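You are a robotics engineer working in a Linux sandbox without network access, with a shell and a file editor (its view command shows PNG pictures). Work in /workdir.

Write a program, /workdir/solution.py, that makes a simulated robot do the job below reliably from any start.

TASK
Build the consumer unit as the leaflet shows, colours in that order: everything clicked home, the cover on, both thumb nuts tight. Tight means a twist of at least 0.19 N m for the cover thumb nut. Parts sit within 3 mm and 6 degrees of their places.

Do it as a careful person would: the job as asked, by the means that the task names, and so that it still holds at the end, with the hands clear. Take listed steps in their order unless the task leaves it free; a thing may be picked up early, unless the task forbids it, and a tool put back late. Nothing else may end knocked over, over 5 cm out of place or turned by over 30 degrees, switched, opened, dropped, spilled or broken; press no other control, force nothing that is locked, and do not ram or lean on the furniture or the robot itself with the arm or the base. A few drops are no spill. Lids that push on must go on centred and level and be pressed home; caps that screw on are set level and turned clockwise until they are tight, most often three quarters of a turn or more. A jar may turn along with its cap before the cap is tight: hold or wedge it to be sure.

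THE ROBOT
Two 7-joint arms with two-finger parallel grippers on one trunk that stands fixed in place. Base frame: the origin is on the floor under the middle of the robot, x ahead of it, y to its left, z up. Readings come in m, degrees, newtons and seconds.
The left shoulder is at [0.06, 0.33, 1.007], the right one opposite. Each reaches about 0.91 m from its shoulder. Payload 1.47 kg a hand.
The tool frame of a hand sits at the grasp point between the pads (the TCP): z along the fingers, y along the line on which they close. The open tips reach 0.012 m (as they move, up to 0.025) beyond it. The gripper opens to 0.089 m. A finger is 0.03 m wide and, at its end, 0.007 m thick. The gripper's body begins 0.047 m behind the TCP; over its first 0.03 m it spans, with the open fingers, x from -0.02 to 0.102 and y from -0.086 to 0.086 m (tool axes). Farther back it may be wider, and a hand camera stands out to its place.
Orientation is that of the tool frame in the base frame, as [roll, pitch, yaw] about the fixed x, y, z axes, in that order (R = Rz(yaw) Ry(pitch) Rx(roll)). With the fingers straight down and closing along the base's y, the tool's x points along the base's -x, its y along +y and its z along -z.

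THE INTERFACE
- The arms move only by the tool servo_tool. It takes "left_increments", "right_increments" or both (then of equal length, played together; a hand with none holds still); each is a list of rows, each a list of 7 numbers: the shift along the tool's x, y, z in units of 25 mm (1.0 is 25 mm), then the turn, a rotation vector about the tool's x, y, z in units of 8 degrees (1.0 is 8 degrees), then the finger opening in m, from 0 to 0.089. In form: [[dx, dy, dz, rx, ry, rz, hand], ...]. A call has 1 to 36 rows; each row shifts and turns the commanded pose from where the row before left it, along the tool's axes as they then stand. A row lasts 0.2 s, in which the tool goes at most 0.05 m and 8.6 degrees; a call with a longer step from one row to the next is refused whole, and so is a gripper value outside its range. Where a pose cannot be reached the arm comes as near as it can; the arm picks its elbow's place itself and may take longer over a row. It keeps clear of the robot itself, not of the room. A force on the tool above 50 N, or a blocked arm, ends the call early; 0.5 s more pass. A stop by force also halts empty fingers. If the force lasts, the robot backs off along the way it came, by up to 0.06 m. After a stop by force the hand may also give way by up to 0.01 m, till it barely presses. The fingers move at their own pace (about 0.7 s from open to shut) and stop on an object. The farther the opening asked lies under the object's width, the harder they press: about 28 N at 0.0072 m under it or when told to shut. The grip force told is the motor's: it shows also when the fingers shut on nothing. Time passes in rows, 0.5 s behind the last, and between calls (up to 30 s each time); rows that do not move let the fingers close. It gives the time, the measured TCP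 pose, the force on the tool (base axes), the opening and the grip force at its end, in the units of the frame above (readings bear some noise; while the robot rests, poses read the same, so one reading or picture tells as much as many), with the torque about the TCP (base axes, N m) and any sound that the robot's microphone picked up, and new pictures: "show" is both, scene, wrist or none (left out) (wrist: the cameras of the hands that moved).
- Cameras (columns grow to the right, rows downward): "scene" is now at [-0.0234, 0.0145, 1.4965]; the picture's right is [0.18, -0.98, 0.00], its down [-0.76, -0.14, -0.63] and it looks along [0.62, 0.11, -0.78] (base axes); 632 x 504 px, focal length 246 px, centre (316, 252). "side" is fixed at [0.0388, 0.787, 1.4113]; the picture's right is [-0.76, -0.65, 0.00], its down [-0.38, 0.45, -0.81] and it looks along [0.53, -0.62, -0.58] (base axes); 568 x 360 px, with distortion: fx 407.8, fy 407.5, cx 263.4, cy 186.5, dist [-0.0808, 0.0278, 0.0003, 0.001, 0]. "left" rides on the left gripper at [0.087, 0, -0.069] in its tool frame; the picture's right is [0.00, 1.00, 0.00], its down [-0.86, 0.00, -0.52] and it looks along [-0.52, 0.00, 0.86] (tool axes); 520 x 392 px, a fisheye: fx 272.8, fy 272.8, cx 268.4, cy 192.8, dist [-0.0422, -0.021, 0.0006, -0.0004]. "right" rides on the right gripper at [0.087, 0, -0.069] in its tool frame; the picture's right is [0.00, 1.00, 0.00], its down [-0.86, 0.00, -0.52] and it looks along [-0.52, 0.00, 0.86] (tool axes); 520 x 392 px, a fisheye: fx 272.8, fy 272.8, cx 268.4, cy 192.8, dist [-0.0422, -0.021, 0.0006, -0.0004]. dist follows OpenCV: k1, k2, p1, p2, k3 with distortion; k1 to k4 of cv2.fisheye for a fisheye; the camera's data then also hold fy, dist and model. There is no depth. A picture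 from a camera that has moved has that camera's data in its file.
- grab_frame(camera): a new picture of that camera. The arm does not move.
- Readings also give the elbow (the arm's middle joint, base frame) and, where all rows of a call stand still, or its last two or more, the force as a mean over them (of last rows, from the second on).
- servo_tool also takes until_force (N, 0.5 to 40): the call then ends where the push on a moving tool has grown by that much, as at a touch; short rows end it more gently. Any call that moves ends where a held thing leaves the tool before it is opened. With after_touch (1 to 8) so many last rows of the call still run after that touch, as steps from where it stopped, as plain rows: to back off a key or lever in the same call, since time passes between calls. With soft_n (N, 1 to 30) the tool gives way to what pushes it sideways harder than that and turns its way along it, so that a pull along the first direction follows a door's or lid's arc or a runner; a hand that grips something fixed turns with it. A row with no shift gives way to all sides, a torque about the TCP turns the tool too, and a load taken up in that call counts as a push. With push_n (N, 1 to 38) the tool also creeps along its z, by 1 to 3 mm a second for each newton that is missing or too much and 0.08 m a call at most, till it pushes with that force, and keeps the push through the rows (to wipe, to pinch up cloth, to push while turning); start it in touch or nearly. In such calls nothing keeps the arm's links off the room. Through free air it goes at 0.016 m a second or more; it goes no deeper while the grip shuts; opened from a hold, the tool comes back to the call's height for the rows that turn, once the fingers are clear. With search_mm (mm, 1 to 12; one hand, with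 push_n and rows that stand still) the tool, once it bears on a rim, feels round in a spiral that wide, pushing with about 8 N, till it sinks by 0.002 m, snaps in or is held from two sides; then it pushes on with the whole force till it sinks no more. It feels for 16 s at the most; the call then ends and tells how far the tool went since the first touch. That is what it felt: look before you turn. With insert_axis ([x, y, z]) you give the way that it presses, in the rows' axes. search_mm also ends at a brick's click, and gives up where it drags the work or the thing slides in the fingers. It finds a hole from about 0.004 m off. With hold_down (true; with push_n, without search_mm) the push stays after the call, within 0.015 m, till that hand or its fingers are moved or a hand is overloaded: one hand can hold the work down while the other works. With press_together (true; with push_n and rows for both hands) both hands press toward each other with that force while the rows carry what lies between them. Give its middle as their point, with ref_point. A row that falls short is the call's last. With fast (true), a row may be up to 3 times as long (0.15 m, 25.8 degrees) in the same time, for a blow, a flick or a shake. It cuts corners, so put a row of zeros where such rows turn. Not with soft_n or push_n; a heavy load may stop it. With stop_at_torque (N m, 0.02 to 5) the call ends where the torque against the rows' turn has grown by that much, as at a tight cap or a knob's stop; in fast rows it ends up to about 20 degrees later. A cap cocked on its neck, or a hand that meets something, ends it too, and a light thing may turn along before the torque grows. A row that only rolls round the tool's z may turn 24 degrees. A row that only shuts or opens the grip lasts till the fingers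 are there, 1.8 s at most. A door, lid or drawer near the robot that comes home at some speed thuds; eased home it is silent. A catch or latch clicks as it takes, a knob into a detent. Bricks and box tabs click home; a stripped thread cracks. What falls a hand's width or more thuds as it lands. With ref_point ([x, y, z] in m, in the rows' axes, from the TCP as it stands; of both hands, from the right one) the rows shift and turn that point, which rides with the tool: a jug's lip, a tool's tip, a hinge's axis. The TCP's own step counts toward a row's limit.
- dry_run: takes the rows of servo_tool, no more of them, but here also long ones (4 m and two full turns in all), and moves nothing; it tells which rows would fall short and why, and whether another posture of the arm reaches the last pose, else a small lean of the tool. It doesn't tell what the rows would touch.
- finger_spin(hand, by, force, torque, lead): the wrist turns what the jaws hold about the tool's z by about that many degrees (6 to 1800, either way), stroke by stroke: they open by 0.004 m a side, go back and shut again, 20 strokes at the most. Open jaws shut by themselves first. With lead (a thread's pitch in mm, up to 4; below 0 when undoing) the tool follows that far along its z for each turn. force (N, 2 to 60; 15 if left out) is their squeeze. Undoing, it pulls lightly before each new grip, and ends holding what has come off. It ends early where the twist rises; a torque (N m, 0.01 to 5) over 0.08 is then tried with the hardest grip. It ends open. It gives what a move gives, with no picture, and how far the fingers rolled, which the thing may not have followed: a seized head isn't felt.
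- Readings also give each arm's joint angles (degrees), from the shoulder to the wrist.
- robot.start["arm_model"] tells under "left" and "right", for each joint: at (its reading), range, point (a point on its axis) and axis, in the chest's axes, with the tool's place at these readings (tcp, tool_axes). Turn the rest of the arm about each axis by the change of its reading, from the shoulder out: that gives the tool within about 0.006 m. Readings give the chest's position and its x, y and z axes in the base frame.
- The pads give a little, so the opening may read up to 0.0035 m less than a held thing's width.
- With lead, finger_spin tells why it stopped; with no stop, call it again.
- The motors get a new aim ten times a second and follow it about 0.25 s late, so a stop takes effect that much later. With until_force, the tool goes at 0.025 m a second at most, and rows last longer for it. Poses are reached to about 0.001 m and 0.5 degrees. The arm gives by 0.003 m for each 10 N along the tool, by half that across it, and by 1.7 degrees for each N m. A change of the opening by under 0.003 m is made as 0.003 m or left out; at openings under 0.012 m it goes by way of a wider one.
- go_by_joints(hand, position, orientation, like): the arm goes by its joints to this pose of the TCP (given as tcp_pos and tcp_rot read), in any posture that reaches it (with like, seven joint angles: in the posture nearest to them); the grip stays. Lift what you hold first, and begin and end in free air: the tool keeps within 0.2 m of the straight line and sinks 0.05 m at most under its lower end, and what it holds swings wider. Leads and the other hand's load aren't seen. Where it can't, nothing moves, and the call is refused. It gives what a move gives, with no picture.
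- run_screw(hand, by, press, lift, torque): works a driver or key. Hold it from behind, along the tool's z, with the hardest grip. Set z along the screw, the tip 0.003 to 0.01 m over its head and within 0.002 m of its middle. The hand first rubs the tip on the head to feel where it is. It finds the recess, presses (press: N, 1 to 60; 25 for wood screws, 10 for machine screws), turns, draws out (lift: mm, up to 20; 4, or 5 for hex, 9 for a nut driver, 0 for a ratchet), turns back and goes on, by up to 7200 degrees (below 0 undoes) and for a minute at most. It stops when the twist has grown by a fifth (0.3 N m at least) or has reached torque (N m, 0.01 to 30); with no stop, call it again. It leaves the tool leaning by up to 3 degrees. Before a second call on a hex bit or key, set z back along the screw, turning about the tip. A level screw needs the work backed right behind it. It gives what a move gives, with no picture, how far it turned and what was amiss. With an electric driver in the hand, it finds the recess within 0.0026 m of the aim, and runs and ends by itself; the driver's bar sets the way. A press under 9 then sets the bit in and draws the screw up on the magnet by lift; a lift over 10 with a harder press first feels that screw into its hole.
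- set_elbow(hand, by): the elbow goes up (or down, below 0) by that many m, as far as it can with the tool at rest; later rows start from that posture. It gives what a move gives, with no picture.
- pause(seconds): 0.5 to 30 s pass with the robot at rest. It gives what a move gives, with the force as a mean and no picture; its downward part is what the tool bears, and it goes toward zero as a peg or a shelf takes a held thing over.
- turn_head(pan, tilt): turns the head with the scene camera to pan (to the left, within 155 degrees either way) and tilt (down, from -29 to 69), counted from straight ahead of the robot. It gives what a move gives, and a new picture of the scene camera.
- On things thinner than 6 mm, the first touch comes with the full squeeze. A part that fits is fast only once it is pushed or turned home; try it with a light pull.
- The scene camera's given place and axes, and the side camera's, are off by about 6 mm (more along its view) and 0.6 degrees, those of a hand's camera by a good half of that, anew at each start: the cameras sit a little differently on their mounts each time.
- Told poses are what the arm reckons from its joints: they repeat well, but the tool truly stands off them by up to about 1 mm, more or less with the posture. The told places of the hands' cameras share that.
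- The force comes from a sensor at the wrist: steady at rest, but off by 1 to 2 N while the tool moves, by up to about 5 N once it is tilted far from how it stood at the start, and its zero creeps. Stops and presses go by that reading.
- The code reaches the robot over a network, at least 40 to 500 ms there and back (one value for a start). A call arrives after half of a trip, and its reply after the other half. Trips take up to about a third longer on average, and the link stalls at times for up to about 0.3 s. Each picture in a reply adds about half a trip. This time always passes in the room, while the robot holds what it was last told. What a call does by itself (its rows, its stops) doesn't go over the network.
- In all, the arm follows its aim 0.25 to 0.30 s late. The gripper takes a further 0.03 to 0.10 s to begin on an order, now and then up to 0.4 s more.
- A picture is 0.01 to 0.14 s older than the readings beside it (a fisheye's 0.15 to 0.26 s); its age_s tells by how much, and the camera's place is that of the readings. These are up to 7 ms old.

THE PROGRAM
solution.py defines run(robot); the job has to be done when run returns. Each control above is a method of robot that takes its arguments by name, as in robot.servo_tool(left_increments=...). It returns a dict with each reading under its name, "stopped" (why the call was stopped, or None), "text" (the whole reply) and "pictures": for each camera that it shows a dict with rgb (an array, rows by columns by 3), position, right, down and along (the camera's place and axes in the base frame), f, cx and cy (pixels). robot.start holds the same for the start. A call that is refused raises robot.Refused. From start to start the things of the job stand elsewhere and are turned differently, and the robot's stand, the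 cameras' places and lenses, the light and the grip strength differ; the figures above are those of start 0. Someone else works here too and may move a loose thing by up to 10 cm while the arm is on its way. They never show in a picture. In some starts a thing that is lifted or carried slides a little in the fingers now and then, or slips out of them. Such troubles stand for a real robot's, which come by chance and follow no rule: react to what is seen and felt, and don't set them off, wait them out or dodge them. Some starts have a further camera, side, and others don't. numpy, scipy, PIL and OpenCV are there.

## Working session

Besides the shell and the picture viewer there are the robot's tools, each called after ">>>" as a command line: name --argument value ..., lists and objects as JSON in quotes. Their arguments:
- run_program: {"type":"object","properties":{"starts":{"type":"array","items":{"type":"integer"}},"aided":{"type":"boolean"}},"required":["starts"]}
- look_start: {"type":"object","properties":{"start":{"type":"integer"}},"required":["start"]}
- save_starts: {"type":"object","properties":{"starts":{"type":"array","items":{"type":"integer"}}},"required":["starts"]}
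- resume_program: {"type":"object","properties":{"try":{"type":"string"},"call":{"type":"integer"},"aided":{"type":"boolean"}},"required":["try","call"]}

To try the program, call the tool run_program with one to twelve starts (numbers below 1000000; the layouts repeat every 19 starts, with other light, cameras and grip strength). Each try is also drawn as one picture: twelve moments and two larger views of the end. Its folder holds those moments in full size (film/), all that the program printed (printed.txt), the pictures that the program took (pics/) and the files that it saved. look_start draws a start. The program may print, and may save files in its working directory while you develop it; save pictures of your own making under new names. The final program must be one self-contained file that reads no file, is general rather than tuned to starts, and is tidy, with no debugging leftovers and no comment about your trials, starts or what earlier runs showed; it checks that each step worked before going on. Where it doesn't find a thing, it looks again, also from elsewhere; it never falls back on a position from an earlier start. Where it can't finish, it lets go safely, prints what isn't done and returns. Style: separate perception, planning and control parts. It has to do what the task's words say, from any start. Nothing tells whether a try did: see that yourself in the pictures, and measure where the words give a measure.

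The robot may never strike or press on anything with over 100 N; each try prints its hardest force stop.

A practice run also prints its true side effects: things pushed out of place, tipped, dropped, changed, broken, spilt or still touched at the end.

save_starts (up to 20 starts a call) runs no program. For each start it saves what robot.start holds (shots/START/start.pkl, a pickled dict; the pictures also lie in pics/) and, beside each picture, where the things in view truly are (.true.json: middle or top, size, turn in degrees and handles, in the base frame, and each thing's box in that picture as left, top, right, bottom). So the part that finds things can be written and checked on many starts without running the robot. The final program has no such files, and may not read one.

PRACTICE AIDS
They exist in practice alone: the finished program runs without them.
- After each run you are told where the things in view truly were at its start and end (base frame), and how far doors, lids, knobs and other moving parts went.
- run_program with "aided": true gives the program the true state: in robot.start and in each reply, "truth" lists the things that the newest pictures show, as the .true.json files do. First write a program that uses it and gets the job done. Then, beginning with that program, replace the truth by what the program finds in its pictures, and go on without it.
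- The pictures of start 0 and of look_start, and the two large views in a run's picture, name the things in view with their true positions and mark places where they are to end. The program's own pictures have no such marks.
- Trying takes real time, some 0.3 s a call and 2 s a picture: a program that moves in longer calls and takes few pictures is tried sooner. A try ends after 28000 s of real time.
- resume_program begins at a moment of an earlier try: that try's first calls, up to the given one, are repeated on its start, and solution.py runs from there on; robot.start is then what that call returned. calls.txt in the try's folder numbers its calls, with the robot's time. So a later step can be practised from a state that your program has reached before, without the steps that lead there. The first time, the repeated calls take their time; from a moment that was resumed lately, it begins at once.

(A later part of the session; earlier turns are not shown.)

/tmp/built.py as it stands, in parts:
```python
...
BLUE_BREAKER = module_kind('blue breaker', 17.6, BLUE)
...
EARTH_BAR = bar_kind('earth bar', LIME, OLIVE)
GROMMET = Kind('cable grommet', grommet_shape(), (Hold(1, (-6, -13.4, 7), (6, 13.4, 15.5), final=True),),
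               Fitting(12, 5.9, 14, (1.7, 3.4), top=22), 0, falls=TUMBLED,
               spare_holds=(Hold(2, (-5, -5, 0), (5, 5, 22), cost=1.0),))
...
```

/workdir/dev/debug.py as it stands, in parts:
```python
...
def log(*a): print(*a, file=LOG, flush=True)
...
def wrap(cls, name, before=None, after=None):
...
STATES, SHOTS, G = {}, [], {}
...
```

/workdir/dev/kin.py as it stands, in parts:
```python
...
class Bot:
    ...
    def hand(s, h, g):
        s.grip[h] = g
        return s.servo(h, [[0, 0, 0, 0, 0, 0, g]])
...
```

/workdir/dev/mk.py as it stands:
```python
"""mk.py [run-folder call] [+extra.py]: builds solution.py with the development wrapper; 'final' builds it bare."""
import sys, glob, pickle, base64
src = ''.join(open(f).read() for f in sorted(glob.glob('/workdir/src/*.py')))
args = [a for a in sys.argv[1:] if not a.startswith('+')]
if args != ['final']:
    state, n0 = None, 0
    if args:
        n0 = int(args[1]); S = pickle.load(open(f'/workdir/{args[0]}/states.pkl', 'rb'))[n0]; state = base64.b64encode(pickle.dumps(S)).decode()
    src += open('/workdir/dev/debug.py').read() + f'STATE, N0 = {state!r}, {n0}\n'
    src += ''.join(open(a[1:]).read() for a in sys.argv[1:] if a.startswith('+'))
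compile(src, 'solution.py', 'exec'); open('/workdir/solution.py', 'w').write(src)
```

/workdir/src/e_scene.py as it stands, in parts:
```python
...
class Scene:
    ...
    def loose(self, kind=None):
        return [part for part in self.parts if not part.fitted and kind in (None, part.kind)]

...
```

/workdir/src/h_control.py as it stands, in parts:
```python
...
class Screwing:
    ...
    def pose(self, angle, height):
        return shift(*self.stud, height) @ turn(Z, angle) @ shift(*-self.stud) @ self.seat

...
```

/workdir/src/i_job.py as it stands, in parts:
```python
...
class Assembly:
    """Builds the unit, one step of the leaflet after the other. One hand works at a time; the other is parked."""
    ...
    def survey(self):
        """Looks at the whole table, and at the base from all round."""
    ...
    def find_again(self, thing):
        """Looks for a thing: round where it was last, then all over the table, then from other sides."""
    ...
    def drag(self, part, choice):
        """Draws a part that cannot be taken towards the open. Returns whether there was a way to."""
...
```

```bash
cd /workdir && cat src/h_control.py src/f_planning.py
```

```text
# ======================================================================================================
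# Control: one hand
# ======================================================================================================

ROWS_PER_CALL, ROW_UNITS, SQUEEZE = 36, np.repeat([25.0, 8.0], 3), 9.0


class Trouble(Exception):
    """A step did not go as planned."""


def subdivide(poses, stride, twist):
    """The same path in steps no longer than a stride and a twist. A repeated pose stays as a pause."""
    path = [poses[0]]
    for start, end in zip(poses, poses[1:]):
        between, (distance, angle) = invert(start) @ end, apart(start, end)
        count = max(1, int(np.ceil(max(distance / stride, angle / twist) - 1e-6)))
        motion = np.append(between[:3, 3], rotation_vector(between))
        path += [start @ nudge(motion * (index + 1) / count) for index in range(count)]
    return path


class Hand:
    """An arm with its gripper and camera. Its aim is the commanded pose, its pose the measured one."""

    def __init__(self, robot, side, readings):
        self.robot, self.side, self.camera = robot, side, None
        self.snaps = self.pops = 0      # how often a part has been heard to click home, and to come loose
        self.note(readings)
        self.aim, self.opening = self.pose, self.gap

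    def note(self, reply):
        position, angles, gap, self.force, self.torque, self.joints = (
            np.array(reply[f'{self.side}_{name}'])
            for name in ('tcp_pos', 'tcp_rot', 'finger_gap', 'ft_force', 'torque', 'joint angles'))
        self.pose = pose_from(position * 1000, Rotation.from_euler('xyz', angles, degrees=True).as_matrix())
        self.gap, lines = float(gap) * 1000, reply['text'].splitlines()
        self.stopped = reply['stopped'] or next((line for line in lines if 'out of reach' in line), None)
        heard = ' '.join(line for line in lines if line.startswith('heard'))
        self.snaps += heard.count('snap') + heard.count('click')
        self.pops += heard.count('pop')
        return reply

    def height_over(self, pose):
        return self.pose[2, 3] - pose[2, 3]

    def increments(self, path):
        """The rows for a path. The arm takes shifts in tenths of a millimetre, so each makes up for the last."""
        rows, pose = [], path[0]
        for end in path[1:]:
            step = invert(pose) @ end
            motion = np.append(step[:3, 3].round(1), rotation_vector(step).round(2))
            rows.append([*(motion / ROW_UNITS).tolist(), float(np.clip(self.opening, 0, WIDEST_OPENING)) / 1000])
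            pose = pose @ nudge(motion)
        return {f'{self.side}_increments': rows}

    def follow(self, poses, stride=36.0, twist=7.5, **options):
        """Goes through some poses; returns whether it came to the end."""
        path = subdivide([self.aim, *poses], stride, twist)
        for first in range(0, len(path) - 1, ROWS_PER_CALL):
            piece = path[first:first + ROWS_PER_CALL + 1]
            self.note(self.robot.servo_tool(**self.increments(piece), **options))
            self.aim = self.pose if self.stopped else piece[-1]
            if self.stopped:
                return False
        return True

    def move(self, poses, stride=36.0, tolerance=2.0):
        """Goes through some poses in free air, and corrects what it misses the last one by."""
        for tries_left in (2, 1, 0) if len(poses) else ():
            if not self.follow(poses, stride):
                raise Trouble(self.stopped)
            miss = max(apart(self.pose, self.aim) * np.array([1, 2]))
            if miss < (tolerance if tries_left else 3):
                return
            if not tries_left:
                raise Trouble('the hand does not get to its aim')
            poses, self.aim = [self.aim] * 2, self.pose

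    def swing(self, tool, joints, splits=2):
        """Goes by its joints to a pose in a given posture. A way that is refused is gone in pieces, or by rows."""
        angles = Rotation.from_matrix(tool[:3, :3]).as_euler('xyz', degrees=True)
        try:
            self.note(self.robot.go_by_joints(hand=self.side, position=(tool[:3, 3] / 1000).tolist(),
                                              orientation=angles.tolist(), like=joints.tolist()))
        except self.robot.Refused:
            way = np.linspace(self.joints, joints, 5)
            tools = link_poses(self.side, way)[:, 7]
            if splits:
                self.swing(tools[2], way[2], splits - 1)
                return self.swing(tool, joints, splits - 1)
            self.follow([*tools[1:-1], tool])
        self.aim = self.pose if self.stopped else tool
        if self.stopped:
            raise Trouble(self.stopped)

    def feel(self, poses, force, stride=5.0):
        """Goes through some poses till it meets a force; returns whether it did."""
        met = not self.follow(poses, stride, until_force=force)
        if met and not re.search('was asked|its limit|blocked', self.stopped):
            raise Trouble(self.stopped)
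        return met

    def set_fingers(self, opening):
        self.opening = opening
        self.follow([self.aim])

    def holds(self, width):
        return self.opening < width and abs(self.gap - width) < 2.5

    def snap(self):
        """A picture of the hand's camera, with the fingers' gap."""
        reply = self.note(self.robot.servo_tool(**self.increments([self.aim] * 3), show='wrist'))
        return reply['pictures'][self.side], self.gap

    def look(self):
        return View(self.camera, *self.snap())


# ======================================================================================================
# Control: taking parts, setting them down and fitting them
# ======================================================================================================

FIRM_PUSHES = 22.0, 30.0, 37.0
TIGHT_TORQUE, THREAD_PITCH, MOST_STROKES = 0.27, 0.8, 40


def pick_up(hand, way_down, width):
    """Lowers the open fingers round a part and squeezes it."""
    if hand.feel(way_down, 5) and hand.height_over(way_down[-1]) > 1.5:
        raise Trouble('the fingers met something on their way down')
    hand.set_fingers(width - SQUEEZE)
    if not hand.holds(width):
        raise Trouble('the fingers did not close on the part')


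def set_down(hand, way_down):
    """Lowers a held part till it touches, as it should a little under the end of a way. Returns how much too early."""
    if not hand.feel(way_down, 5):
        hand.feel([raised(way_down[-1], -16)], 3, stride=1.5)
    return hand.height_over(way_down[-1])


def touch(hand, force, depth):
    """Goes straight down till it meets a light force or has sunk by some depth, and eases off."""
    if not hand.feel([raised(hand.aim, -depth - force / 2)], force, stride=1.0):
        hand.follow([hand.pose])


def draw_along(hand, way_down, pull):
    """Sets the fingertips on a part, which they should touch at the end of a way, and draws it along."""
    if hand.feel([*way_down, raised(way_down[-1], -8)], 4, stride=3):
        hand.feel([shift(*pull) @ raised(hand.aim, -2.5)], 15)


def press(hand, force):
    """Pushes down with some force on what it already touches, and eases off."""
    if not hand.feel([bearing_down(hand.side, hand.joints, raised(hand.aim, -6), force + 2)], force, stride=1.7):
        hand.follow([hand.pose], stride=8)


def press_till_click(hand, snaps):
    """Pushes down harder and harder till more than so many clicks have been heard; returns whether they were."""
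    for force in FIRM_PUSHES:
        if hand.snaps == snaps:
            press(hand, force)
    return hand.snaps > snaps


def click_home(hand, seat, fitting, tries):
    """Pushes a held part down into its seat. Returns whether it clicked; if not, it is in the seat's mouth."""
    for above in tries @ seat:
        hand.move([above] * 2, stride=5, tolerance=0.9)
        snaps, pops = hand.snaps, hand.pops
        touch(hand, fitting.push, fitting.entry + 4)
        if hand.snaps == snaps and 0 < hand.height_over(seat) - fitting.mouth < 1.6:
            press(hand, 1.5 * fitting.push)
        if hand.height_over(seat) < fitting.mouth or hand.snaps - snaps > hand.pops - pops:
            return press_till_click(hand, snaps)
        hand.follow([raised(hand.aim, -hand.height_over(above))], stride=5)
    raise Trouble('the part does not go into its seat')


def press_home(hand, tool):
    """Presses on a part with the fingertips; tool is their pose when it is home. Returns whether it clicked."""
    snaps = hand.snaps
    hand.move([raised(tool, 12)])
    touch(hand, 6, 17)
    return press_till_click(hand, snaps)


def lower_over(hand, seat, fitting, tries):
    """Lowers a held part over what it has to slip over, feeling round if it rests too high or tilts the hand."""
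    for above in tries @ seat:
        hand.move([above] * 2, stride=5, tolerance=0.7)
        hand.feel([raised(above, -fitting.entry - 8)], fitting.push, stride=1.5)
        if hand.height_over(seat) + fitting.overhang * np.radians(apart(hand.pose, above)[1]) < fitting.mouth:
            return
        hand.follow([raised(hand.aim, -hand.height_over(above))], stride=5)
    raise Trouble('the part does not go down to its place')


class Screwing:
    """Turns a held nut down its stud in strokes. The tool may lean, so it swings round the stud, not round itself."""

    def __init__(self, hand, seat, stud, width):
        self.hand, self.seat, self.stud, self.width = hand, seat, stud, width
        self.angle, self.height = 0.0, hand.height_over(seat)

    def pose(self, angle, height):
        return shift(*self.stud, height) @ turn(Z, angle) @ shift(*-self.stud) @ self.seat

    def turn_to(self, angle, sink=0.0, **options):
        """Swings to an angle; returns whether it came there."""
        count = max(1, int(np.ceil(abs(angle - self.angle) / 7)))
        steps = np.linspace((self.angle, self.height), (angle, max(self.height - sink, 0.3)), count + 1)[1:]
        arrived = self.hand.follow([self.pose(*step) for step in steps], **options)
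        self.angle, self.height = rotation_vector(self.hand.aim @ invert(self.seat))[2], steps[-1, 1]
        if not arrived and 'torque grew' not in self.hand.stopped:
            raise Trouble(self.hand.stopped)
        return arrived

    def twist(self):
        """The torque about the stud that holds the nut back."""
        lever = (self.hand.pose[:3, 3] - np.append(self.stud, 0)) / 1000
        return self.hand.torque[2] + np.cross(lever, self.hand.force)[2]

    def tighten(self, idle, readings):
        """Goes on in small steps to the end of the stroke; returns whether the nut got tight."""
        while self.angle > -NUT_STROKE / 2 + 1:
            self.turn_to(self.angle - 4)
            readings.append(self.twist() - idle)
            if np.mean(readings[-2:]) > TIGHT_TORQUE or np.sum(np.array(readings) > 0.8 * TIGHT_TORQUE) > 5:
                return True
        return False

    def run(self, tries):
        hand, half, readings = self.hand, NUT_STROKE / 2, [0.0]
        self.turn_to(half)
        idle = self.twist()
        lower_over(hand, self.pose(half, 0), NUT.fitting, tries)
        self.height = hand.height_over(self.seat) - 1
        for _ in range(MOST_STROKES):
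            if not self.turn_to(-half, THREAD_PITCH * NUT_STROKE / 360, stop_at_torque=0.08):
                if self.tighten(idle, readings):
                    return
            hand.set_fingers(opening_for(self.width))
            self.turn_to(half)
            idle = self.twist()
            hand.set_fingers(self.width - SQUEEZE)
            if not hand.holds(self.width):
                raise Trouble('the nut has left its stud')
        raise Trouble('the nut does not get tight')


# ======================================================================================================
# Planning: what the arms reach and what is in their way
# ======================================================================================================

SHOULDERS = {'left': np.array([60.0, 330.0, 1007.0]), 'right': np.array([60.0, -330.0, 1007.0])}
PARKING = {side: shift(350, 1.1 * shoulder[1], 1070) @ turn(X, 180) for side, shoulder in SHOULDERS.items()}
JOINT_SIGNS = {'left': np.array([-1, 1, -1, 1, -1, 1, -1]), 'right': np.ones(7)}
JOINT_AXES = np.array([Z, Y, Z, Y, Z, Y, Z])
JOINT_STEPS = np.array([[0, 0, 0], [0, 0, 0], [0, 0, 0], [52.5, 0, 293], [-77.5, 0, 342.5], [0, 0, 0], [-76, 0, 0]])
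JOINT_RANGES = np.array([[-170, 170], [-110, 112], [-170, 170], [0, 176], [-170, 170], [-90, 172], [-168, 168]])
JOINT_GIVE, GIVE_ALONG, GIVE_ACROSS = np.repeat([0.0033, 0.006], [4, 3]), 0.3, 0.17
UPPER_ARM, FOREARM, WRIST_OFFSET = np.linalg.norm(JOINT_STEPS[[3, 4, 6]], axis=1)
UPPER_ARM_KINK, FOREARM_KINK = np.arctan2(JOINT_STEPS[3:5, 0], JOINT_STEPS[3:5, 2])
FLANGE_BEHIND, LONGEST_SPAN, ARM_RADIUS = 246.8, UPPER_ARM + FOREARM - 6, 50.0
WIDEST_OPENING, HOVER, CLEARANCE = 89.0, 70.0, 16.0
GRIPPER_BODY = (box((-22, 37), 50, (-77, -47), BLACK), box(38, 50, (-150, -77), BLACK),
                box((38, 66), 12, (-125, -82), BLACK), box((66, 103), 18, (-100, -58), BLACK))


def link_poses(side, joints):
    """For each row of joint angles: the poses of an arm's seven links and of its tool."""
    poses = [shift(*SHOULDERS[side])]
    for step, axis, angles in zip(JOINT_STEPS, JOINT_AXES, (joints * JOINT_SIGNS[side]).T):
        joint = np.tile(shift(*step), (len(joints), 1, 1))
        joint[:, :3, :3] = Rotation.from_rotvec(np.outer(angles, axis), degrees=True).as_matrix()
        poses.append(poses[-1] @ joint)
    return np.stack([*poses[1:], poses[-1] @ shift(z=FLANGE_BEHIND) @ turn(Z, 180)], 1)


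def joint_effects(side, joints):
    """The tool's pose at some joint angles, and its shift and turn for one degree of each joint (columns)."""
    links = link_poses(side, joints[None])[0]
    axes = (links[:7, :3, :3] @ JOINT_AXES[..., None])[..., 0] * JOINT_SIGNS[side][:, None]
    return links[7], np.c_[np.radians(np.cross(axes, (links[7] - links[:7])[:, :3, 3])), axes].T


def solve_joints(side, tool, joints):
    """The joint angles nearest to some given ones that put the tool at a pose; None if there are none."""
    weights = np.repeat([1, 3], 3)
    for _ in range(30):
        pose, effects = joint_effects(side, joints)
        error = weights * np.append((tool - pose)[:3, 3], rotation_vector(tool @ invert(pose)))
        if np.linalg.norm(error) < 0.5:
            return joints
        slopes = weights[:, None] * effects
        change = slopes.T @ np.linalg.solve(slopes @ slopes.T + 0.05 * np.eye(6), error)
        joints = np.clip(joints + change * min(1, 10 / np.abs(change).max()), *JOINT_RANGES.T)
    return None


def bearing_down(side, joints, tool, force):
    """The aim with which an arm, whose joints and wrist give like springs, pushes straight down at a tool pose."""
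    effects, fingers = joint_effects(side, joints)[1], tool[:3, 2]
    give = effects @ (JOINT_GIVE * effects[2])
    give[:3] += GIVE_ACROSS * Z + (GIVE_ALONG - GIVE_ACROSS) * fingers[2] * fingers
    return shift(*tool[:3, 3]) @ nudge(-force * give) @ shift(*-tool[:3, 3]) @ tool


def square_to(axes, vectors):
    """What is left of some vectors square to some axes."""
    return vectors - dot(vectors, axes)[..., None] * axes


class Posture:
    """Roughly how an arm stands, elbow up, with its tool at some poses."""

    def __init__(self, side, tools):
        self.side, self.tools, self.fingers = side, tools, tools[..., :3, 2]
        self.flange = tools[..., :3, 3] - FLANGE_BEHIND * self.fingers
        plain = self.outward = unit(square_to(self.fingers, (self.flange - SHOULDERS[side]) * [1, 1, 0]))
        for _ in range(2):
            bend = square_to(self.fingers, self.forearm())
            self.outward = unit(np.sign(dot(bend, plain))[..., None] * bend + 0.2 * plain)
        self.sideways = np.cross(self.outward, self.fingers)
        self.roll = np.degrees(np.arctan2(dot(tools[..., :3, 0], self.sideways), dot(tools[..., :3, 0], self.outward)))

    @property
    def span(self):
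        """From the shoulder to the wrist."""
        return self.flange - WRIST_OFFSET * self.outward - SHOULDERS[self.side]

    def pitch(self, link, other):
        """The angle from the vertical to the span, and the angle between the span and one of the two long links."""
        length = np.linalg.norm(self.span, axis=-1)
        corner = np.arccos(np.clip((link ** 2 + length ** 2 - other ** 2) / (2 * link * length), -1, 1))
        return np.arccos(self.span[..., 2] / length), corner

    def forearm(self):
        angle = sum(self.pitch(FOREARM, UPPER_ARM))[..., None] - FOREARM_KINK
        return np.sin(angle) * unit(self.span * [1, 1, 0]) + np.cos(angle) * Z

    def joints(self):
        """The joint angles for a single pose; None if it is out of reach."""
        forearm, level = self.forearm(), unit(np.cross(Z, self.span))
        shoulder = np.subtract(*self.pitch(UPPER_ARM, FOREARM)) - UPPER_ARM_KINK
        rough = np.degrees([np.arctan2(self.span[1], self.span[0]), shoulder, 0,
                            sum(self.pitch(FOREARM, UPPER_ARM)) - FOREARM_KINK - shoulder,
                            np.arctan2(np.cross(level, self.sideways) @ forearm, level @ self.sideways),
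                            np.arctan2(np.cross(forearm, self.fingers) @ self.sideways, forearm @ self.fingers),
                            -np.radians(self.roll)])
        return solve_joints(self.side, self.tools, rough * JOINT_SIGNS[self.side])

    def cost(self):
        """How awkward each pose is; infinite if it, or a hover above it, is out of reach."""
        span, roll, other_hand = self.span, np.abs(self.roll), PARKING[self.side][:2, 3] * [1, -1]
        stretch = np.maximum(np.linalg.norm(span, axis=-1), np.linalg.norm(span + HOVER * Z, axis=-1))
        room = np.linalg.norm([self.flange[..., :2] - other_hand, self.tools[..., :2, 3] - other_hand], axis=-1).min(0)
        cost = (np.maximum(stretch - LONGEST_SPAN + 39, 0) / 30) ** 2 + (np.maximum(roll - 100, 0) / 40) ** 2
        possible = (stretch < LONGEST_SPAN) & (stretch > 330) & (span[..., 0] > 150) & (roll < 155) & (room > 240)
        return np.where(possible, cost, np.inf)

    def wrist_points(self):
        """Points in the wrist, also for the tool drawn back to a hover."""
        wrist = self.span + SHOULDERS[self.side]
        return np.stack([wrist, self.flange, self.flange + 80 * self.fingers,
                         wrist - HOVER * self.fingers, self.flange - HOVER * self.fingers], -2)


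def within_reach(side, tool, margin=0.0):
    """A tool pose, drawn towards the shoulder as far as need be."""
    for _ in range(200):
        span = Posture(side, tool).span
        if np.linalg.norm(span) < LONGEST_SPAN - margin:
            break
        tool = shift(*-2 * unit(span * [1, 1, 0])) @ tool
    return tool


def skin(solids, spacing, facing=lambda normal: True):
    """Points spread over those faces of some solids whose normals are wanted."""
    points = []
    for solid in solids:
        lower, upper, quarter = solid.lower, solid.upper, len(solid.lower) // 4
        quads = [*zip(lower, np.roll(lower, -1, 0), np.roll(upper, -1, 0), upper), lower[::quarter], upper[::quarter]]
        for (a, b, c, d), normal in zip(quads, solid.normals):
            if facing(normal):
                u, v = grid(*(np.linspace(0, 1, 2 + int(np.linalg.norm(e - a) / spacing)) for e in (b, d))).T[..., None]
                points.append((1 - v) * (a + u * (b - a)) + v * (d + u * (c - d)))
    return np.unique(np.vstack(points).round(3), axis=0)


@lru_cache(maxsize=None)
def hand_points(opening):
    """Points on the fingers, and points on the rest of the gripper, in the tool frame."""
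    def leading(normal):
        return abs(normal[1]) < 0.9 and normal[2] > -0.5
    solids = finger_shape(opening).solids
    return skin(solids[0:2] + solids[4:6], 3.5, leading), skin([*solids[2:4], *solids[6:8], *GRIPPER_BODY], 9, leading)


def hand_cost(relief, tools, openings):
    """How nearly the gripper at each pose meets something; infinite if it does."""
    fingers = np.vstack([hand_points(opening)[0] for opening in openings])
    cost = np.where(relief.headroom_at(tools, hand_points(max(openings))[1], 6) > 4, 0, np.inf)
    for margin, above, penalty in ((1.0, 1.0, np.inf), (1.0, 2.3, 2.0), (2.5, 1.5, 0.6), (4.5, 1.5, 0.3)):
        open_ones = np.flatnonzero(np.isfinite(cost))
        cost[open_ones[relief.headroom_at(tools[open_ones], fingers, margin) < above]] += penalty
    return cost


def can_descend(side, tool):
    """Whether an arm can come down to a pose from a hover above it."""
    joints = Posture(side, within_reach(side, raised(tool, HOVER))).joints()
    return joints is not None and solve_joints(side, tool, joints) is not None


class Airspace:
    """Finds ways through the air for an arm whose tool carries some points: its own and those of its load."""

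    def __init__(self, side, relief, floor, load):
        self.side, self.relief, self.floor, self.load = side, relief, floor, load

    def lack(self, tools):
        """How much higher the tool would have to be to clear everything at all of some poses."""
        points = carry(tools, self.load)
        return CLEARANCE - min(self.relief.headroom(points, 12).min(), points[..., 2].min() - self.floor)

    def above(self, tool):
        """The lowest pose in free air above a pose."""
        return within_reach(self.side, raised(tool, np.clip(self.lack(tool), 0, 200)))

    def climb(self, tool, height):
        """Poses that lead from a pose up to a height."""
        rise = max(height - tool[2, 3], 0)
        return [within_reach(self.side, raised(tool, z)) for z in np.linspace(0, rise, 1 + int(np.ceil(rise / 35)))]

    def way_down(self, start, tool):
        return self.climb(tool, start[2, 3])[::-1]

    def flight(self, joints, start, end):
        """Poses that lead up, the joint angles to swing across to, and poses that lead down from there."""
        height = min(start[2, 3], end[2, 3])
        while height < self.floor + 450:
            up, down = self.climb(start, height), self.climb(end, height)[::-1]
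            first, last = solve_joints(self.side, up[-1], joints), Posture(self.side, down[0]).joints()
            if last is None:
                break
            links = link_poses(self.side, np.linspace(joints if first is None else first, last, 50))
            arm = np.hstack([links[:, 3:7, :3, 3], carry(links[:, 7], np.outer([-170, -250], Z))])
            lack = max(self.lack(links[:, 7]), ARM_RADIUS - self.relief.headroom(arm, ARM_RADIUS).min())
            if lack < 4:
                return up[1:], last, down
            height += min(max(lack, 8), 60)
        return None
```

```bash
cd /workdir && cat dev/x_fall.py && cat /tmp/t5.py 2>/dev/null; cat dev/brief.py; ls runs | tail -20; cat src/c_vision.py
```

```text
_install = Assembly.install
def install(A, step):
    sc, hand = A.scene, A.hand
    if 'drops' not in G:
        G['rng'] = rng = np.random.default_rng(int(abs(sc.base.pose[1, 3]) * 10))
        G['drops'] = {int(rng.choice(c)) for c in ([2, 3], [4, 6], [5, 7, 8], [9, 10, 11, 12], [13, 13, 14], [15, 16, 17])}; log('drops', G['drops'])
    i, rng = len(BUILD) - len(sc.loose()), G['rng']
    if i not in G['drops']: return _install(A, step)
    G['drops'].remove(i)
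    for _ in range(50):
        pose = step.target.copy(); pose[:2, 3] = sc.base.pose[:2, 3] + rng.uniform(-1, 1, 2) * [90, 140] * (0.6 if i == 13 else 1)
        pose = pose @ turn(rng.normal(0, 1, 3) * ([3, 3, 15] if i == 13 else [12, 12, 30]))
        tool = pose @ step.grasp.tool
        if np.isfinite(Posture(step.side, tool).cost()) and (i < 14 or np.linalg.norm((invert(sc.base.pose) @ pose)[:2, 3] - [99, -12]) > 70): break
    airspace = A.airspace(over_all=i < 13); tool = airspace.above(tool)
    A.fly(tool, airspace); A.let_go(hand.pose @ invert(step.grasp.tool)); log('   DROPPED #%d' % G['spy'].n, step.part.centre); sc.lose(step.part)
    raise Trouble('dropped')
Assembly.install = install
exec(open('/workdir/dev/lib.py').read())
run, kindname = sys.argv[1:3]; D = shots(run); keys = sorted(D)
for n in map(int, sys.argv[3:]):
    ks = [k for k in keys if k <= n][-4:]; sc = restore(D[ks[-1]]['state'])[0]; V = [view_of(D[k])[1] for k in ks]
    part = [p for p in sc.loose(KINDS[kindname]) if p.pose is None or 1][0 if len(sc.loose(KINDS[kindname])) == 1 else [p.pose is None for p in sc.loose(KINDS[kindname])].index(True)]
    last = list(D[ks[-1]]['state']['lost'].values())[0]
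    F = FallenSearch(part.kind, V, sc.known(part), sc.level); c = carry(last, part.kind.shape.centre)[0]
    area = c[:2] + np.array([[-110], [110]]); out = []; t = time.time()
    for freedom in (Z, np.ones(3)):
        for start in F.improved(F.first_guesses(area, last, freedom), freedom)[:6]:
            s, pose = F.fitted(start, freedom); th = Thing(part.kind, pose); C = [Contour(v, th, F.known) for v in V]; C = [x for x in C if len(x.points)]
            sh = np.concatenate([x.sharp(pose) for x in C] + [[False]])
            out.append((s, support(C, pose), sh.mean(), len(sh), F.scores(pose @ shift(*part.kind.shape.centre)), th.centre.round(), pose[2, :3]))
    print(n, 't%.0f' % (time.time() - t))
    for o in sorted(out, key=lambda o: -o[0])[:3] + sorted(out, key=lambda o: -o[2])[:1]: print('   %.3f sup %.2f/%d sharp %.2f/%d gain %.2f' % (o[0], *o[1], *o[2:5]), *o[5:])
"""brief.py run...: the log without the uneventful lines"""
import sys, re, glob
for r in sys.argv[1:]:
  for f in sorted(glob.glob(f'/workdir/runs/{r}*/log.txt')):
    print('==', f.split('/')[-2]); blocks = re.split(r'\n(?=#|end |survey)', open(f).read())
    for b in blocks:
        if re.search('TROUBLE|NO PLAN|press on|lost|found again|stopped in|stopped .[lr]|pop|thud|crack|Trace|^end |used|out of reach|off .', b.replace('the torque grew', 'TG').replace('stopped in row', 'sir') if 'torque grew' in b else b) or b.count('feel') > 2:
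            L = [re.sub(r' +', ' ', l).replace('; the commanded pose is now the measured one', '')[:150] for l in b.split('\n') if not re.match(r'\s+(base|check #\d+ \[.*\] $)|.*REFUSED|.*heard: snap.\]|.*torque grew', l)]
            print(re.sub(r' c\d+.*cpu.*', '', L[0]), *L[1:], sep='\n  ')
030_start76
030_start77
030_start78
030_start80
031_start72
031_start78
032_start78
032_start81
032_start82
032_start83
032_start84
032_start85
032_start86
032_start87
032_start88
032_start89
033_start90
033_start91
033_start92
033_start93

# ======================================================================================================
# Perception: pictures, colours, and fitting models to them
# ======================================================================================================

CAMERA_ON_TOOL = pose_from([87, 0, -69], np.array([[0, 1, 0], [-0.8561, 0, -0.5168], [-0.5168, 0, 0.8561]]).T)

# For each colour: log(red / green), log(blue / green), their spread along and across that direction,
# and its brightness as a share of white: the least on a side face, the least on a top face, the most.
PALETTE = np.array([
    [0.20, -0.19, 0.065, 0.030, 0.22, 0.22, 0.80],    # table
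    [0.01, -0.01, 0.040, 0.030, 0.30, 0.62, 1.50],    # white
    [-0.02, 0.04, 0.030, 0.025, 0.25, 0.45, 0.95],    # grey
    [-0.01, 0.05, 0.045, 0.040, 0.08, 0.22, 0.46],    # dark
    [-0.01, 0.03, 0.045, 0.040, 0.00, 0.00, 0.32],    # black
    [0.10, -0.08, 0.090, 0.060, 0.00, 0.00, 0.27],    # shadow
    [0.88, -0.05, 0.200, 0.080, 0.20, 0.45, 1.20],    # red
    [0.46, -0.75, 0.150, 0.070, 0.35, 0.65, 1.40],    # orange
    [0.19, -0.61, 0.100, 0.045, 0.30, 0.55, 1.40],    # brass
    [0.15, -0.97, 0.170, 0.045, 0.35, 0.55, 1.40],    # yellow
    [-0.45, -0.65, 0.140, 0.065, 0.12, 0.55, 1.20],   # lime
    [-0.54, -0.44, 0.150, 0.060, 0.20, 0.35, 0.85],   # green
    [-0.37, 0.51, 0.130, 0.065, 0.18, 0.45, 1.20],    # blue
    [0.32, 0.56, 0.140, 0.055, 0.20, 0.40, 1.10],     # purple
    [0.50, -0.40, 0.110, 0.045, 0.45, 0.50, 1.30],    # copper
    [0.11, -0.27, 0.170, 0.030, 0.30, 0.52, 1.30],    # steel screws in brass
    [-0.16, 0.35, 0.120, 0.055, 0.10, 0.15, 0.70],    # navy: blue in the shade
    [-0.22, -0.48, 0.130, 0.070, 0.12, 0.25, 0.70],   # olive: lime in the shade
], np.float32)
DULLED = {BLUE: NAVY, LIME: OLIVE, BRASS: SCREWS}    # how narrow faces look when they are blurred or shaded


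def colour_features(rgb):
    """Chroma and brightness of white-balanced pixels."""
    logs = np.log(rgb + 0.06)
    return logs[..., 0] - logs[..., 1], logs[..., 2] - logs[..., 1], rgb.max(-1)


def likeness(features, colour, on_top=False):
    """How well pixels go with a colour (one, or one for each pixel), from 0 to 1."""
    red, blue, brightness = features
    mid_red, mid_blue, along, across, side_low, top_low, high = np.moveaxis(PALETTE[colour], -1, 0)
    low = top_low if on_top else side_low
    hue = np.arctan2(mid_blue, mid_red)
    red, blue = red - mid_red, blue - mid_blue
    misfit = (((red * np.cos(hue) + blue * np.sin(hue)) / along) ** 2
              + ((blue * np.cos(hue) - red * np.sin(hue)) / across) ** 2
              + ((brightness - np.clip(brightness, low, high)) / 0.05) ** 2)
    return 1 / (1 + (misfit / 5) ** 2)


def unlike(first, second):
    """Whether two colours can be told apart."""
    def typical(colour):
        return PALETTE[colour, 0], PALETTE[colour, 1], PALETTE[colour, 5:].mean(-1)
    return np.maximum(likeness(typical(first), second), likeness(typical(second), first)) < 0.4


def white_of(rgb):
    """The mean of a picture's brightest neutral pixels that are not burnt out."""
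    pixels = rgb[::3, ::3].reshape(-1, 3).astype(np.float32)
    pixels = pixels[pixels.max(1) < 250]
    darkest = pixels.min(1)
    low, high = np.percentile(darkest, [95, 99])
    return pixels[(darkest >= low) & (darkest <= high)].mean(0)


def sample(image, pixels):
    """An image's values at pixel positions of any array shape."""
    flat = np.nan_to_num(pixels.reshape(-1, 2)).astype(np.float32)
    padded = np.resize(flat, (-(-len(flat) // 1024), 1024, 2)) if len(flat) else np.zeros((1, 1, 2), np.float32)
    values = cv2.remap(image, padded, None, cv2.INTER_LINEAR)
    return values.reshape(-1, *image.shape[2:])[:len(flat)].reshape(pixels.shape[:-1] + image.shape[2:])


class Camera:
    """A hand's fisheye camera: its lens, the error of its mount and its colour cast."""

    def __init__(self, pictures):
        first = pictures[0]
        self.focus, self.middle = np.array([first['f'], first['fy']]), np.array([first['cx'], first['cy']])
        angles = np.linspace(0, 1.3, 1301)
        self.lens = angles, angles * (1 + sum(k * angles ** (2 * i + 2) for i, k in enumerate(first['dist'])))
        self.mount = np.eye(4)
        cast = np.median([white / white.mean() for white in (white_of(p['rgb']) for p in pictures)], 0)
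        self.cast = cast.astype(np.float32)
        rows, columns = np.indices(first['rgb'].shape[:2])
        self.field = ((np.hypot(columns - self.middle[0], rows - self.middle[1]) < 252)
                      & (rows > 2) & (rows < 335) & (columns > 2) & (columns < columns.max() - 2))

    def pixels(self, points):
        radius = np.hypot(points[..., 0], points[..., 1]) + 1e-9
        scale = np.interp(np.arctan2(radius, points[..., 2]), *self.lens, right=9) / radius
        return points[..., :2] * scale[..., None] * self.focus + self.middle

    def rays(self, pixels):
        flat = (pixels - self.middle) / self.focus
        radius = np.hypot(flat[..., 0], flat[..., 1]) + 1e-9
        angle = np.interp(radius, *self.lens[::-1])
        return np.concatenate([flat * (np.sin(angle) / radius)[..., None], np.cos(angle)[..., None]], -1)


class View:
    """One picture of a hand's camera, taken with the fingers at some opening."""

    def __init__(self, camera, picture, opening):
        self.camera = camera
        axes = np.array([picture['right'], picture['down'], picture['along']]).T
        self.told = pose_from(np.array(picture['position']) * 1000, axes)
        self.tool = self.told @ invert(CAMERA_ON_TOOL)
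        rgb = cv2.GaussianBlur(picture['rgb'].astype(np.float32), (0, 0), 0.6) / camera.cast
        darkest = rgb.min(-1)[camera.field]
        red, blue, _ = colour_features(rgb[camera.field] / 200)
        brown = rgb[camera.field][(red > 0.1) & (blue < -0.08), 1]
        table_white = 1.9 * np.median(brown) if len(brown) > 5000 else 0
        self.rgb = rgb / np.float32(max(np.percentile(darkest, 97), table_white))
        self.clear = self.clear_of_fingers(max(0, round(opening)))

    def clear_of_fingers(self, opening):
        """The mask of the pixels that show the room."""
        eye = invert(self.tool) @ self.pose
        height, width = self.camera.field.shape
        pixels = grid(np.arange(0, height, 2.0), np.arange(0, width, 2.0))[:, ::-1] + 0.5
        depth = finger_shape(opening, 1.0).cast(eye[:3, 3], self.camera.rays(pixels) @ eye[:3, :3].T)[0]
        free = np.isinf(depth).reshape(-(-height // 2), -1).repeat(2, 0).repeat(2, 1)[:height, :width]
        return (free & self.camera.field).astype(np.float32)

    @property
    def pose(self):
        return self.told @ self.camera.mount

    @property
    def eye(self):
        return self.pose[:3, 3]

    def pixels(self, points):
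        pose = self.pose
        return self.camera.pixels((points - pose[:3, 3]) @ pose[:3, :3])

    def rays(self, pixels):
        return self.camera.rays(pixels) @ self.pose[:3, :3].T

    def shows(self, pixels):
        return sample(self.clear, pixels) > 0.99

    def features(self, pixels):
        return colour_features(sample(self.rgb, pixels))

    def render(self, things, pixels):
        """Distance, colour, normal and index of the thing that each pixel should show; -1 for the table."""
        rays, eye = self.rays(pixels), self.eye
        depth, colour = np.full(len(rays), np.inf), np.full(len(rays), TABLE)
        normal, owner = np.zeros((len(rays), 3)), np.full(len(rays), -1)
        for index, thing in enumerate(things):
            distance, seen, facing = thing.cast(eye, rays)
            first = distance < depth
            depth[first], colour[first] = distance[first], seen[first]
            normal[first], owner[first] = facing[first], index
        return depth, colour, normal, owner


class Contour:
    """The edges of a thing that a view should show, with the colours expected on their two sides."""

    def __init__(self, view, thing, others):
        self.view = view
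        points, directions = thing.kind.shape.edge_samples(max(1.5, thing.kind.shape.radius / 35))
        self.points, self.directions = points, directions
        pixels, normals, stretch = self.project(thing.pose)
        usable = view.shows(pixels + 2 * normals) & view.shows(pixels - 2 * normals) & (stretch > 0.3)
        points, directions, pixels, normals = (a[usable] for a in (points, directions, pixels, normals))
        sides = np.concatenate([pixels - 0.35 * normals, pixels + 0.35 * normals])
        depth, colour, facing, owner = (a.reshape(2, len(points), *a.shape[1:])
                                        for a in view.render([thing, *others], sides))
        distance = np.linalg.norm(carry(thing.pose, points) - view.eye, axis=1)
        touching = (owner == 0) & (np.abs(depth - distance) < 2)
        in_front = (depth < distance - 2).any(0)
        creased = (colour[0] != colour[1]) | ((facing[0] * facing[1]).sum(1) < 0.7) | ~touching.all(0)
        keep = touching.any(0) & ~in_front & creased
        self.points, self.directions, self.colours = points[keep], directions[keep], colour[:, keep]
        wide = np.concatenate([pixels[keep] - 1.8 * normals[keep], pixels[keep] + 1.8 * normals[keep]])
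        broad = (view.render([thing, *others], wide)[1].reshape(2, -1) == self.colours).all(0)
        self.contrasting = broad & unlike(*self.colours)
        self.telling = self.contrasting if self.contrasting.sum() > 20 else broad & (self.colours[0] != self.colours[1])

    def project(self, pose):
        """Pixels of the edge points, the edges' normals there, and how little the edges are foreshortened."""
        world = carry(pose, self.points)
        pixels = self.view.pixels(world)
        step = self.view.pixels(world + 0.1 * self.directions @ pose[:3, :3].T) - pixels
        scale = 10 * np.linalg.norm(world - self.view.eye, axis=1) / self.view.camera.focus[0]
        return pixels, unit(step)[:, ::-1] * [-1, 1], np.linalg.norm(step, axis=1) * scale

    def by_colour(self, pixels, normals, reach):
        """Offsets along the normals at which the expected change of colour is seen, and its strength."""
        steps = np.arange(-reach - 2, reach + 2.01, 0.5)
        line = pixels[:, None] + steps[:, None] * normals[:, None]
        features = self.view.features(line)
        lead = likeness(features, self.colours[0][:, None]) - likeness(features, self.colours[1][:, None])
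        total = np.cumsum(np.pad(lead * self.view.shows(line), ((0, 0), (1, 0))), 1)
        change = ((total[:, 4:-5] - total[:, :-9]) - (total[:, 9:] - total[:, 5:-4])) / 8
        best = (change * (1 - 0.3 * (steps[4:-4] / reach) ** 2)).argmax(1)
        return steps[4:-4][best], np.maximum(change[np.arange(len(best)), best], 0) * self.contrasting

    def by_gradient(self, pixels, normals, reach):
        """Offsets along the normals at which the picture has an edge, and its strength."""
        steps = np.arange(-reach - 1, reach + 1.01, 0.5)
        line = pixels[:, None] + steps[:, None] * normals[:, None]
        along = normals[:, None, ::-1] * [1, -1]
        profile = sum(sample(self.view.rgb, line + k * along) for k in (-1, 0, 1)) / 3
        slope = np.linalg.norm(profile[:, 2:] - profile[:, :-2], axis=2)
        before, middle, after = slope[:, :-2], slope[:, 1:-1], slope[:, 2:]
        peaks = ((middle >= before) & (middle > after)) * middle * np.exp(-(steps[2:-2] / reach) ** 2)
        rows, best = np.arange(len(pixels)), peaks.argmax(1)
        low, top, high = before[rows, best], middle[rows, best], after[rows, best]
        offsets = steps[2:-2][best] + np.clip(0.25 * (low - high) / (low - 2 * top + high - 1e-9), -0.5, 0.5)
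        return offsets, np.clip((top - 0.025) / 0.12, 0, 1) * (peaks[rows, best] > 0)

    def sharp(self, pose):
        """For each edge point, whether the picture has any edge there."""
        offsets, strengths = self.by_gradient(*self.project(pose)[:2], 1.5)
        return (np.abs(offsets) < 0.8) & (strengths > 0.25)

    def support(self, pose):
        """For each edge point between different colours, whether the picture bears it out."""
        return (self.sharp(pose) | (self.by_colour(*self.project(pose)[:2], 1.5)[1] > 0.2))[self.telling]


COARSE = ((Contour.by_colour, 10), (Contour.by_colour, 6), (Contour.by_colour, 4))
FINE = ((Contour.by_colour, 3), (Contour.by_gradient, 2), (Contour.by_gradient, 1.5))


def fit(thing, views, others, apply, spread, stages):
    """Adjusts some values till the thing's edges lie on those of the pictures, and returns the contours.

    apply(values) moves the thing (or the cameras); spread tells how far from zero each value may well be.
    """
    values, stiffness = np.zeros(len(spread)), 1 / np.square(spread)
    for number, (measure, reach) in enumerate(stages):
        apply(values)
        if number % 2 == 0:
            contours = [c for c in (Contour(view, thing, others) for view in views) if len(c.points)]
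        if not contours:
            return []
        projected = [contour.project(thing.pose)[:2] for contour in contours]
        offsets, weights = map(np.concatenate, zip(*(measure(c, *p, reach) for c, p in zip(contours, projected))))
        pixels, normals = map(np.concatenate, zip(*projected))

        def travel(trial):
            apply(trial)
            moved = np.concatenate([c.view.pixels(carry(thing.pose, c.points)) for c in contours])
            return ((moved - pixels) * normals).sum(1)

        slopes = np.stack([travel(values + 0.01 * step) / 0.01 for step in np.eye(len(values))], 1)
        change = np.zeros(len(values))
        for tolerance in (1.0, 0.5, 0.3, 0.25):
            robust = weights / (1 + ((offsets - slopes @ change) / (tolerance * reach)) ** 2)
            change = np.linalg.solve((slopes.T * robust) @ slopes + np.diag(stiffness),
                                     (slopes.T * robust) @ offsets - stiffness * values)
        values = values + change
    apply(values)
    return contours


def support(contours, pose):
    """The share of a thing's expected edges that the pictures show, and their number."""
    seen = np.concatenate([contour.support(pose) for contour in contours] + [np.zeros(0, bool)])
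    return seen.sum() / max(len(seen), 1), len(seen)


def agreement(views, rivals, others):
    """How well each of two poses of a thing explains the colours of those pixels in which they differ."""
    total, count = np.zeros(2), 20
    for view in views:
        pixels = grid(*(np.arange(0.0, size, 2) for size in view.clear.shape))[:, ::-1]
        pixels = pixels[view.shows(pixels) & np.isfinite(rivals[0].cast(view.eye, view.rays(pixels))[0])]
        colours = np.array([view.render([rival, *others], pixels)[1] for rival in rivals])
        differ = colours[0] != colours[1]
        total += likeness(view.features(pixels[differ]), colours[:, differ]).sum(1)
        count += differ.sum()
    return total / count


def fit_standing(thing, views, others, stages, spread=(10, 10, 10)):
    """Fits a thing's place and turn at its present height; returns its support."""
    start, middle = thing.pose, thing.centre
    spins_freely = not thing.kind.symmetry and thing.rest == 0

    def apply(values):
        thing.pose = shift(*middle) @ shift(*values[:2]) @ turn(Z, values[2]) @ shift(*-middle) @ start

    contours = fit(thing, views, others, apply, [*spread[:2], 1e-3 if spins_freely else spread[2]], stages)
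    return support(contours, thing.pose)
```

```bash
cd /workdir && export OMP_NUM_THREADS=1 OPENBLAS_NUM_THREADS=1 && cat >> dev/debug.py <<'EOF'
wrap(Assembly, 'drag', lambda A, p, c: log('   drag #%d' % G['spy'].n, p.kind.name, p.centre), lambda c, r, A, p, ch: log('   dragged', r, A.hand and (A.hand.side, A.hand.pose[:3, 3], A.hand.force)))
EOF
cat > dev/x_drag.py <<'EOF'
def build(A):
    A.survey(); sc = A.scene
    for kind in (BLUE_BREAKER, GROMMET, EARTH_BAR):
        part = sc.loose(kind)[0]
        try:
            A.drag(part, 0)
            while sc.lost: A.find_again(next(iter(sc.lost)))
        except Trouble as e: log('trouble', e)
Assembly.build = build
EOF
python dev/mk.py +dev/x_drag.py && (timeout 500 python /tmp/t5.py 033_start90 "earth leakage module" 441 497 > /tmp/t5.out 2>&1 &)
```

```text
(no output)
```

>>> run_program --starts '[93]' --aided true

```text
start 93: the program ran to its end; ended at 297 s after 109 calls; force stops 0; side effects: none; picture: runs/034_start93/film.png
truly, at the start (base frame, m): consumer unit cover middle [0.655, 0.423, 0.761], turned 70.0 degrees; main switch module middle [0.779, -0.154, 0.758], turned 86.0 degrees; surge module middle [0.555, -0.433, 0.749], turned 167.0 degrees; earth leakage module middle [0.708, -0.45, 0.758], turned -18.0 degrees; purple breaker middle [0.654, -0.253, 0.778], turned -99.0 degrees; purple breaker middle [0.515, -0.195, 0.778], turned -96.0 degrees; blue breaker middle [0.798, -0.27, 0.778], turned -111.0 degrees; yellow breaker middle [0.658, -0.331, 0.778], turned -94.0 degrees; green breaker middle [0.614, -0.157, 0.778], turned -121.0 degrees; green breaker middle [0.509, -0.237, 0.778], turned -87.0 degrees; neutral bar middle [0.509, 0.069, 0.752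], turned -88.0 degrees; earth bar middle [0.466, -0.014, 0.747], turned 87.0 degrees; cable grommet middle [0.565, 0.154, 0.751], turned 96.0 degrees; cable grommet middle [0.561, 0.018, 0.751], turned -71.0 degrees; blanking plate middle [0.56, -0.32, 0.75], turned 100.0 degrees; cover thumb nut middle [0.552, 0.093, 0.747], turned 10.0 degrees
truly, at the end (base frame, m): consumer unit cover middle [0.655, 0.423, 0.761], turned 70.0 degrees; main switch module middle [0.779, -0.154, 0.758], turned 86.0 degrees; surge module middle [0.555, -0.433, 0.749], turned 167.0 degrees; earth leakage module middle [0.708, -0.45, 0.758], turned -18.0 degrees; purple breaker middle [0.654, -0.253, 0.778], turned -99.0 degrees; purple breaker middle [0.515, -0.195, 0.778], turned -96.0 degrees; blue breaker middle [0.798, -0.27, 0.778], turned -111.0 degrees; yellow breaker middle [0.658, -0.331, 0.778], turned -94.0 degrees; green breaker middle [0.614, -0.157, 0.778], turned -121.0 degrees; green breaker middle [0.509, -0.237, 0.778], turned -87.0 degrees; neutral bar middle [0.509, 0.069, 0.752], turned -88.0 degrees; earth bar middle [0.501, -0.014, 0.747], turned 88.0 degrees; cable grommet middle [0.565, 0.154, 0.751], turned 96.0 degrees; cable grommet middle [0.547, 0.016, 0.753], turned -57.0 degrees; blanking plate middle [0.56, -0.32, 0.75], turned 100.0 degrees; cover thumb nut middle [0.552, 0.093, 0.747], turned 10.0 degrees
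```

```bash
cd /workdir && cat /tmp/t5.out; cat runs/034*/log.txt | cut -c1-220
```

```text
441 t10
   0.249 sup 1.00/171 sharp 0.79/1258 gain 0.04 [731.  27. 783.] [ 0.01  0.43 -0.9 ]
   0.021 sup 0.70/359 sharp 0.20/2009 gain 0.15 [729.  28. 777.] [ 0.39 -0.4  -0.83]
   0.008 sup 0.66/338 sharp 0.24/1435 gain 0.05 [727.  22. 790.] [-0.55  0.31 -0.77]
   0.249 sup 1.00/171 sharp 0.79/1258 gain 0.04 [731.  27. 783.] [ 0.01  0.43 -0.9 ]
497 t10
   0.239 sup 1.00/164 sharp 0.80/1256 gain 0.00 [731.  27. 783.] [-0.01 -0.43 -0.9 ]
   0.017 sup 0.76/383 sharp 0.19/1972 gain 0.12 [729.  28. 778.] [ 0.35 -0.29 -0.89]
   0.013 sup 0.69/229 sharp 0.21/1673 gain 0.09 [729.  30. 776.] [ 0.28 -0.22 -0.94]
   0.239 sup 1.00/164 sharp 0.80/1256 gain 0.00 [731.  27. 783.] [-0.01 -0.43 -0.9 ]
survey: level 740.0 base [694.4  34.9] missing [] cpu 34
   drag #43 blue breaker [ 797.3 -270.4  778.5]
     feel 4 stopped 6.5 above
   dragged True ('right', array([ 784.2, -310.4,  838.4]), array([-0.1, -0.2, -0.1]))
     fallen #55 0.45 [ 798.  -270.6  779. ] [0.0, -0.0, 1.0]
     fallen #63 0.48 [ 798.1 -270.1  778.7] [0.0, -0.0, 1.0]
   found again #63 blue breaker [ 797.3 -270.4] -> [ 798.1 -270.1  778.5] 0 flat [-0.1  0.1 -0.5] 0
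   drag #63 cable grommet [560.1  17.5 751. ]
     feel 4 stopped 7.1 above
   dragged True ('left', array([534.7,  -5.9, 786.1]), array([-1.4, -1. ,  4.4]))
     fallen #76 0.27 [547.   15.9 751.9] [-0.82, -0.0, 0.57]
     fallen #87 0.31 [547.3  15.9 752.7] [-0.82, -0.0, 0.57]
   found again #87 cable grommet [560.1  17.5] -> [547.3  15.9 752.7] 1 [-0.82, -0.0, 0.57] [-0.3  0.1  0.3] 54
   drag #87 earth bar [465.4 -13.6 747. ]
     feel 4 stopped 7.1 above
   dragged True ('left', array([511.3,  -7.7, 778.5]), array([-2.1,  0.4,  6.1]))
     fallen #100 0.62 [501.7 -13.4 749.2] [0.0, -1.0, -0.0]
     fallen #108 0.57 [501.6 -14.1 747.1] [-0.0, -1.0, 0.0]
   found again #108 earth bar [452.8 -12.9] -> [501.6 -14.1 747. ] 1 flat [-0.6  0.1 -0. ] 90
end #109 t297 cpu 95 loose ['cable grommet', 'cable grommet', 'neutral bar', 'earth bar', 'main switch', 'surge module', 'earth leakage module', 'purple breaker', 'purple breaker', 'blue breaker', 'yellow breaker', 'gree
```

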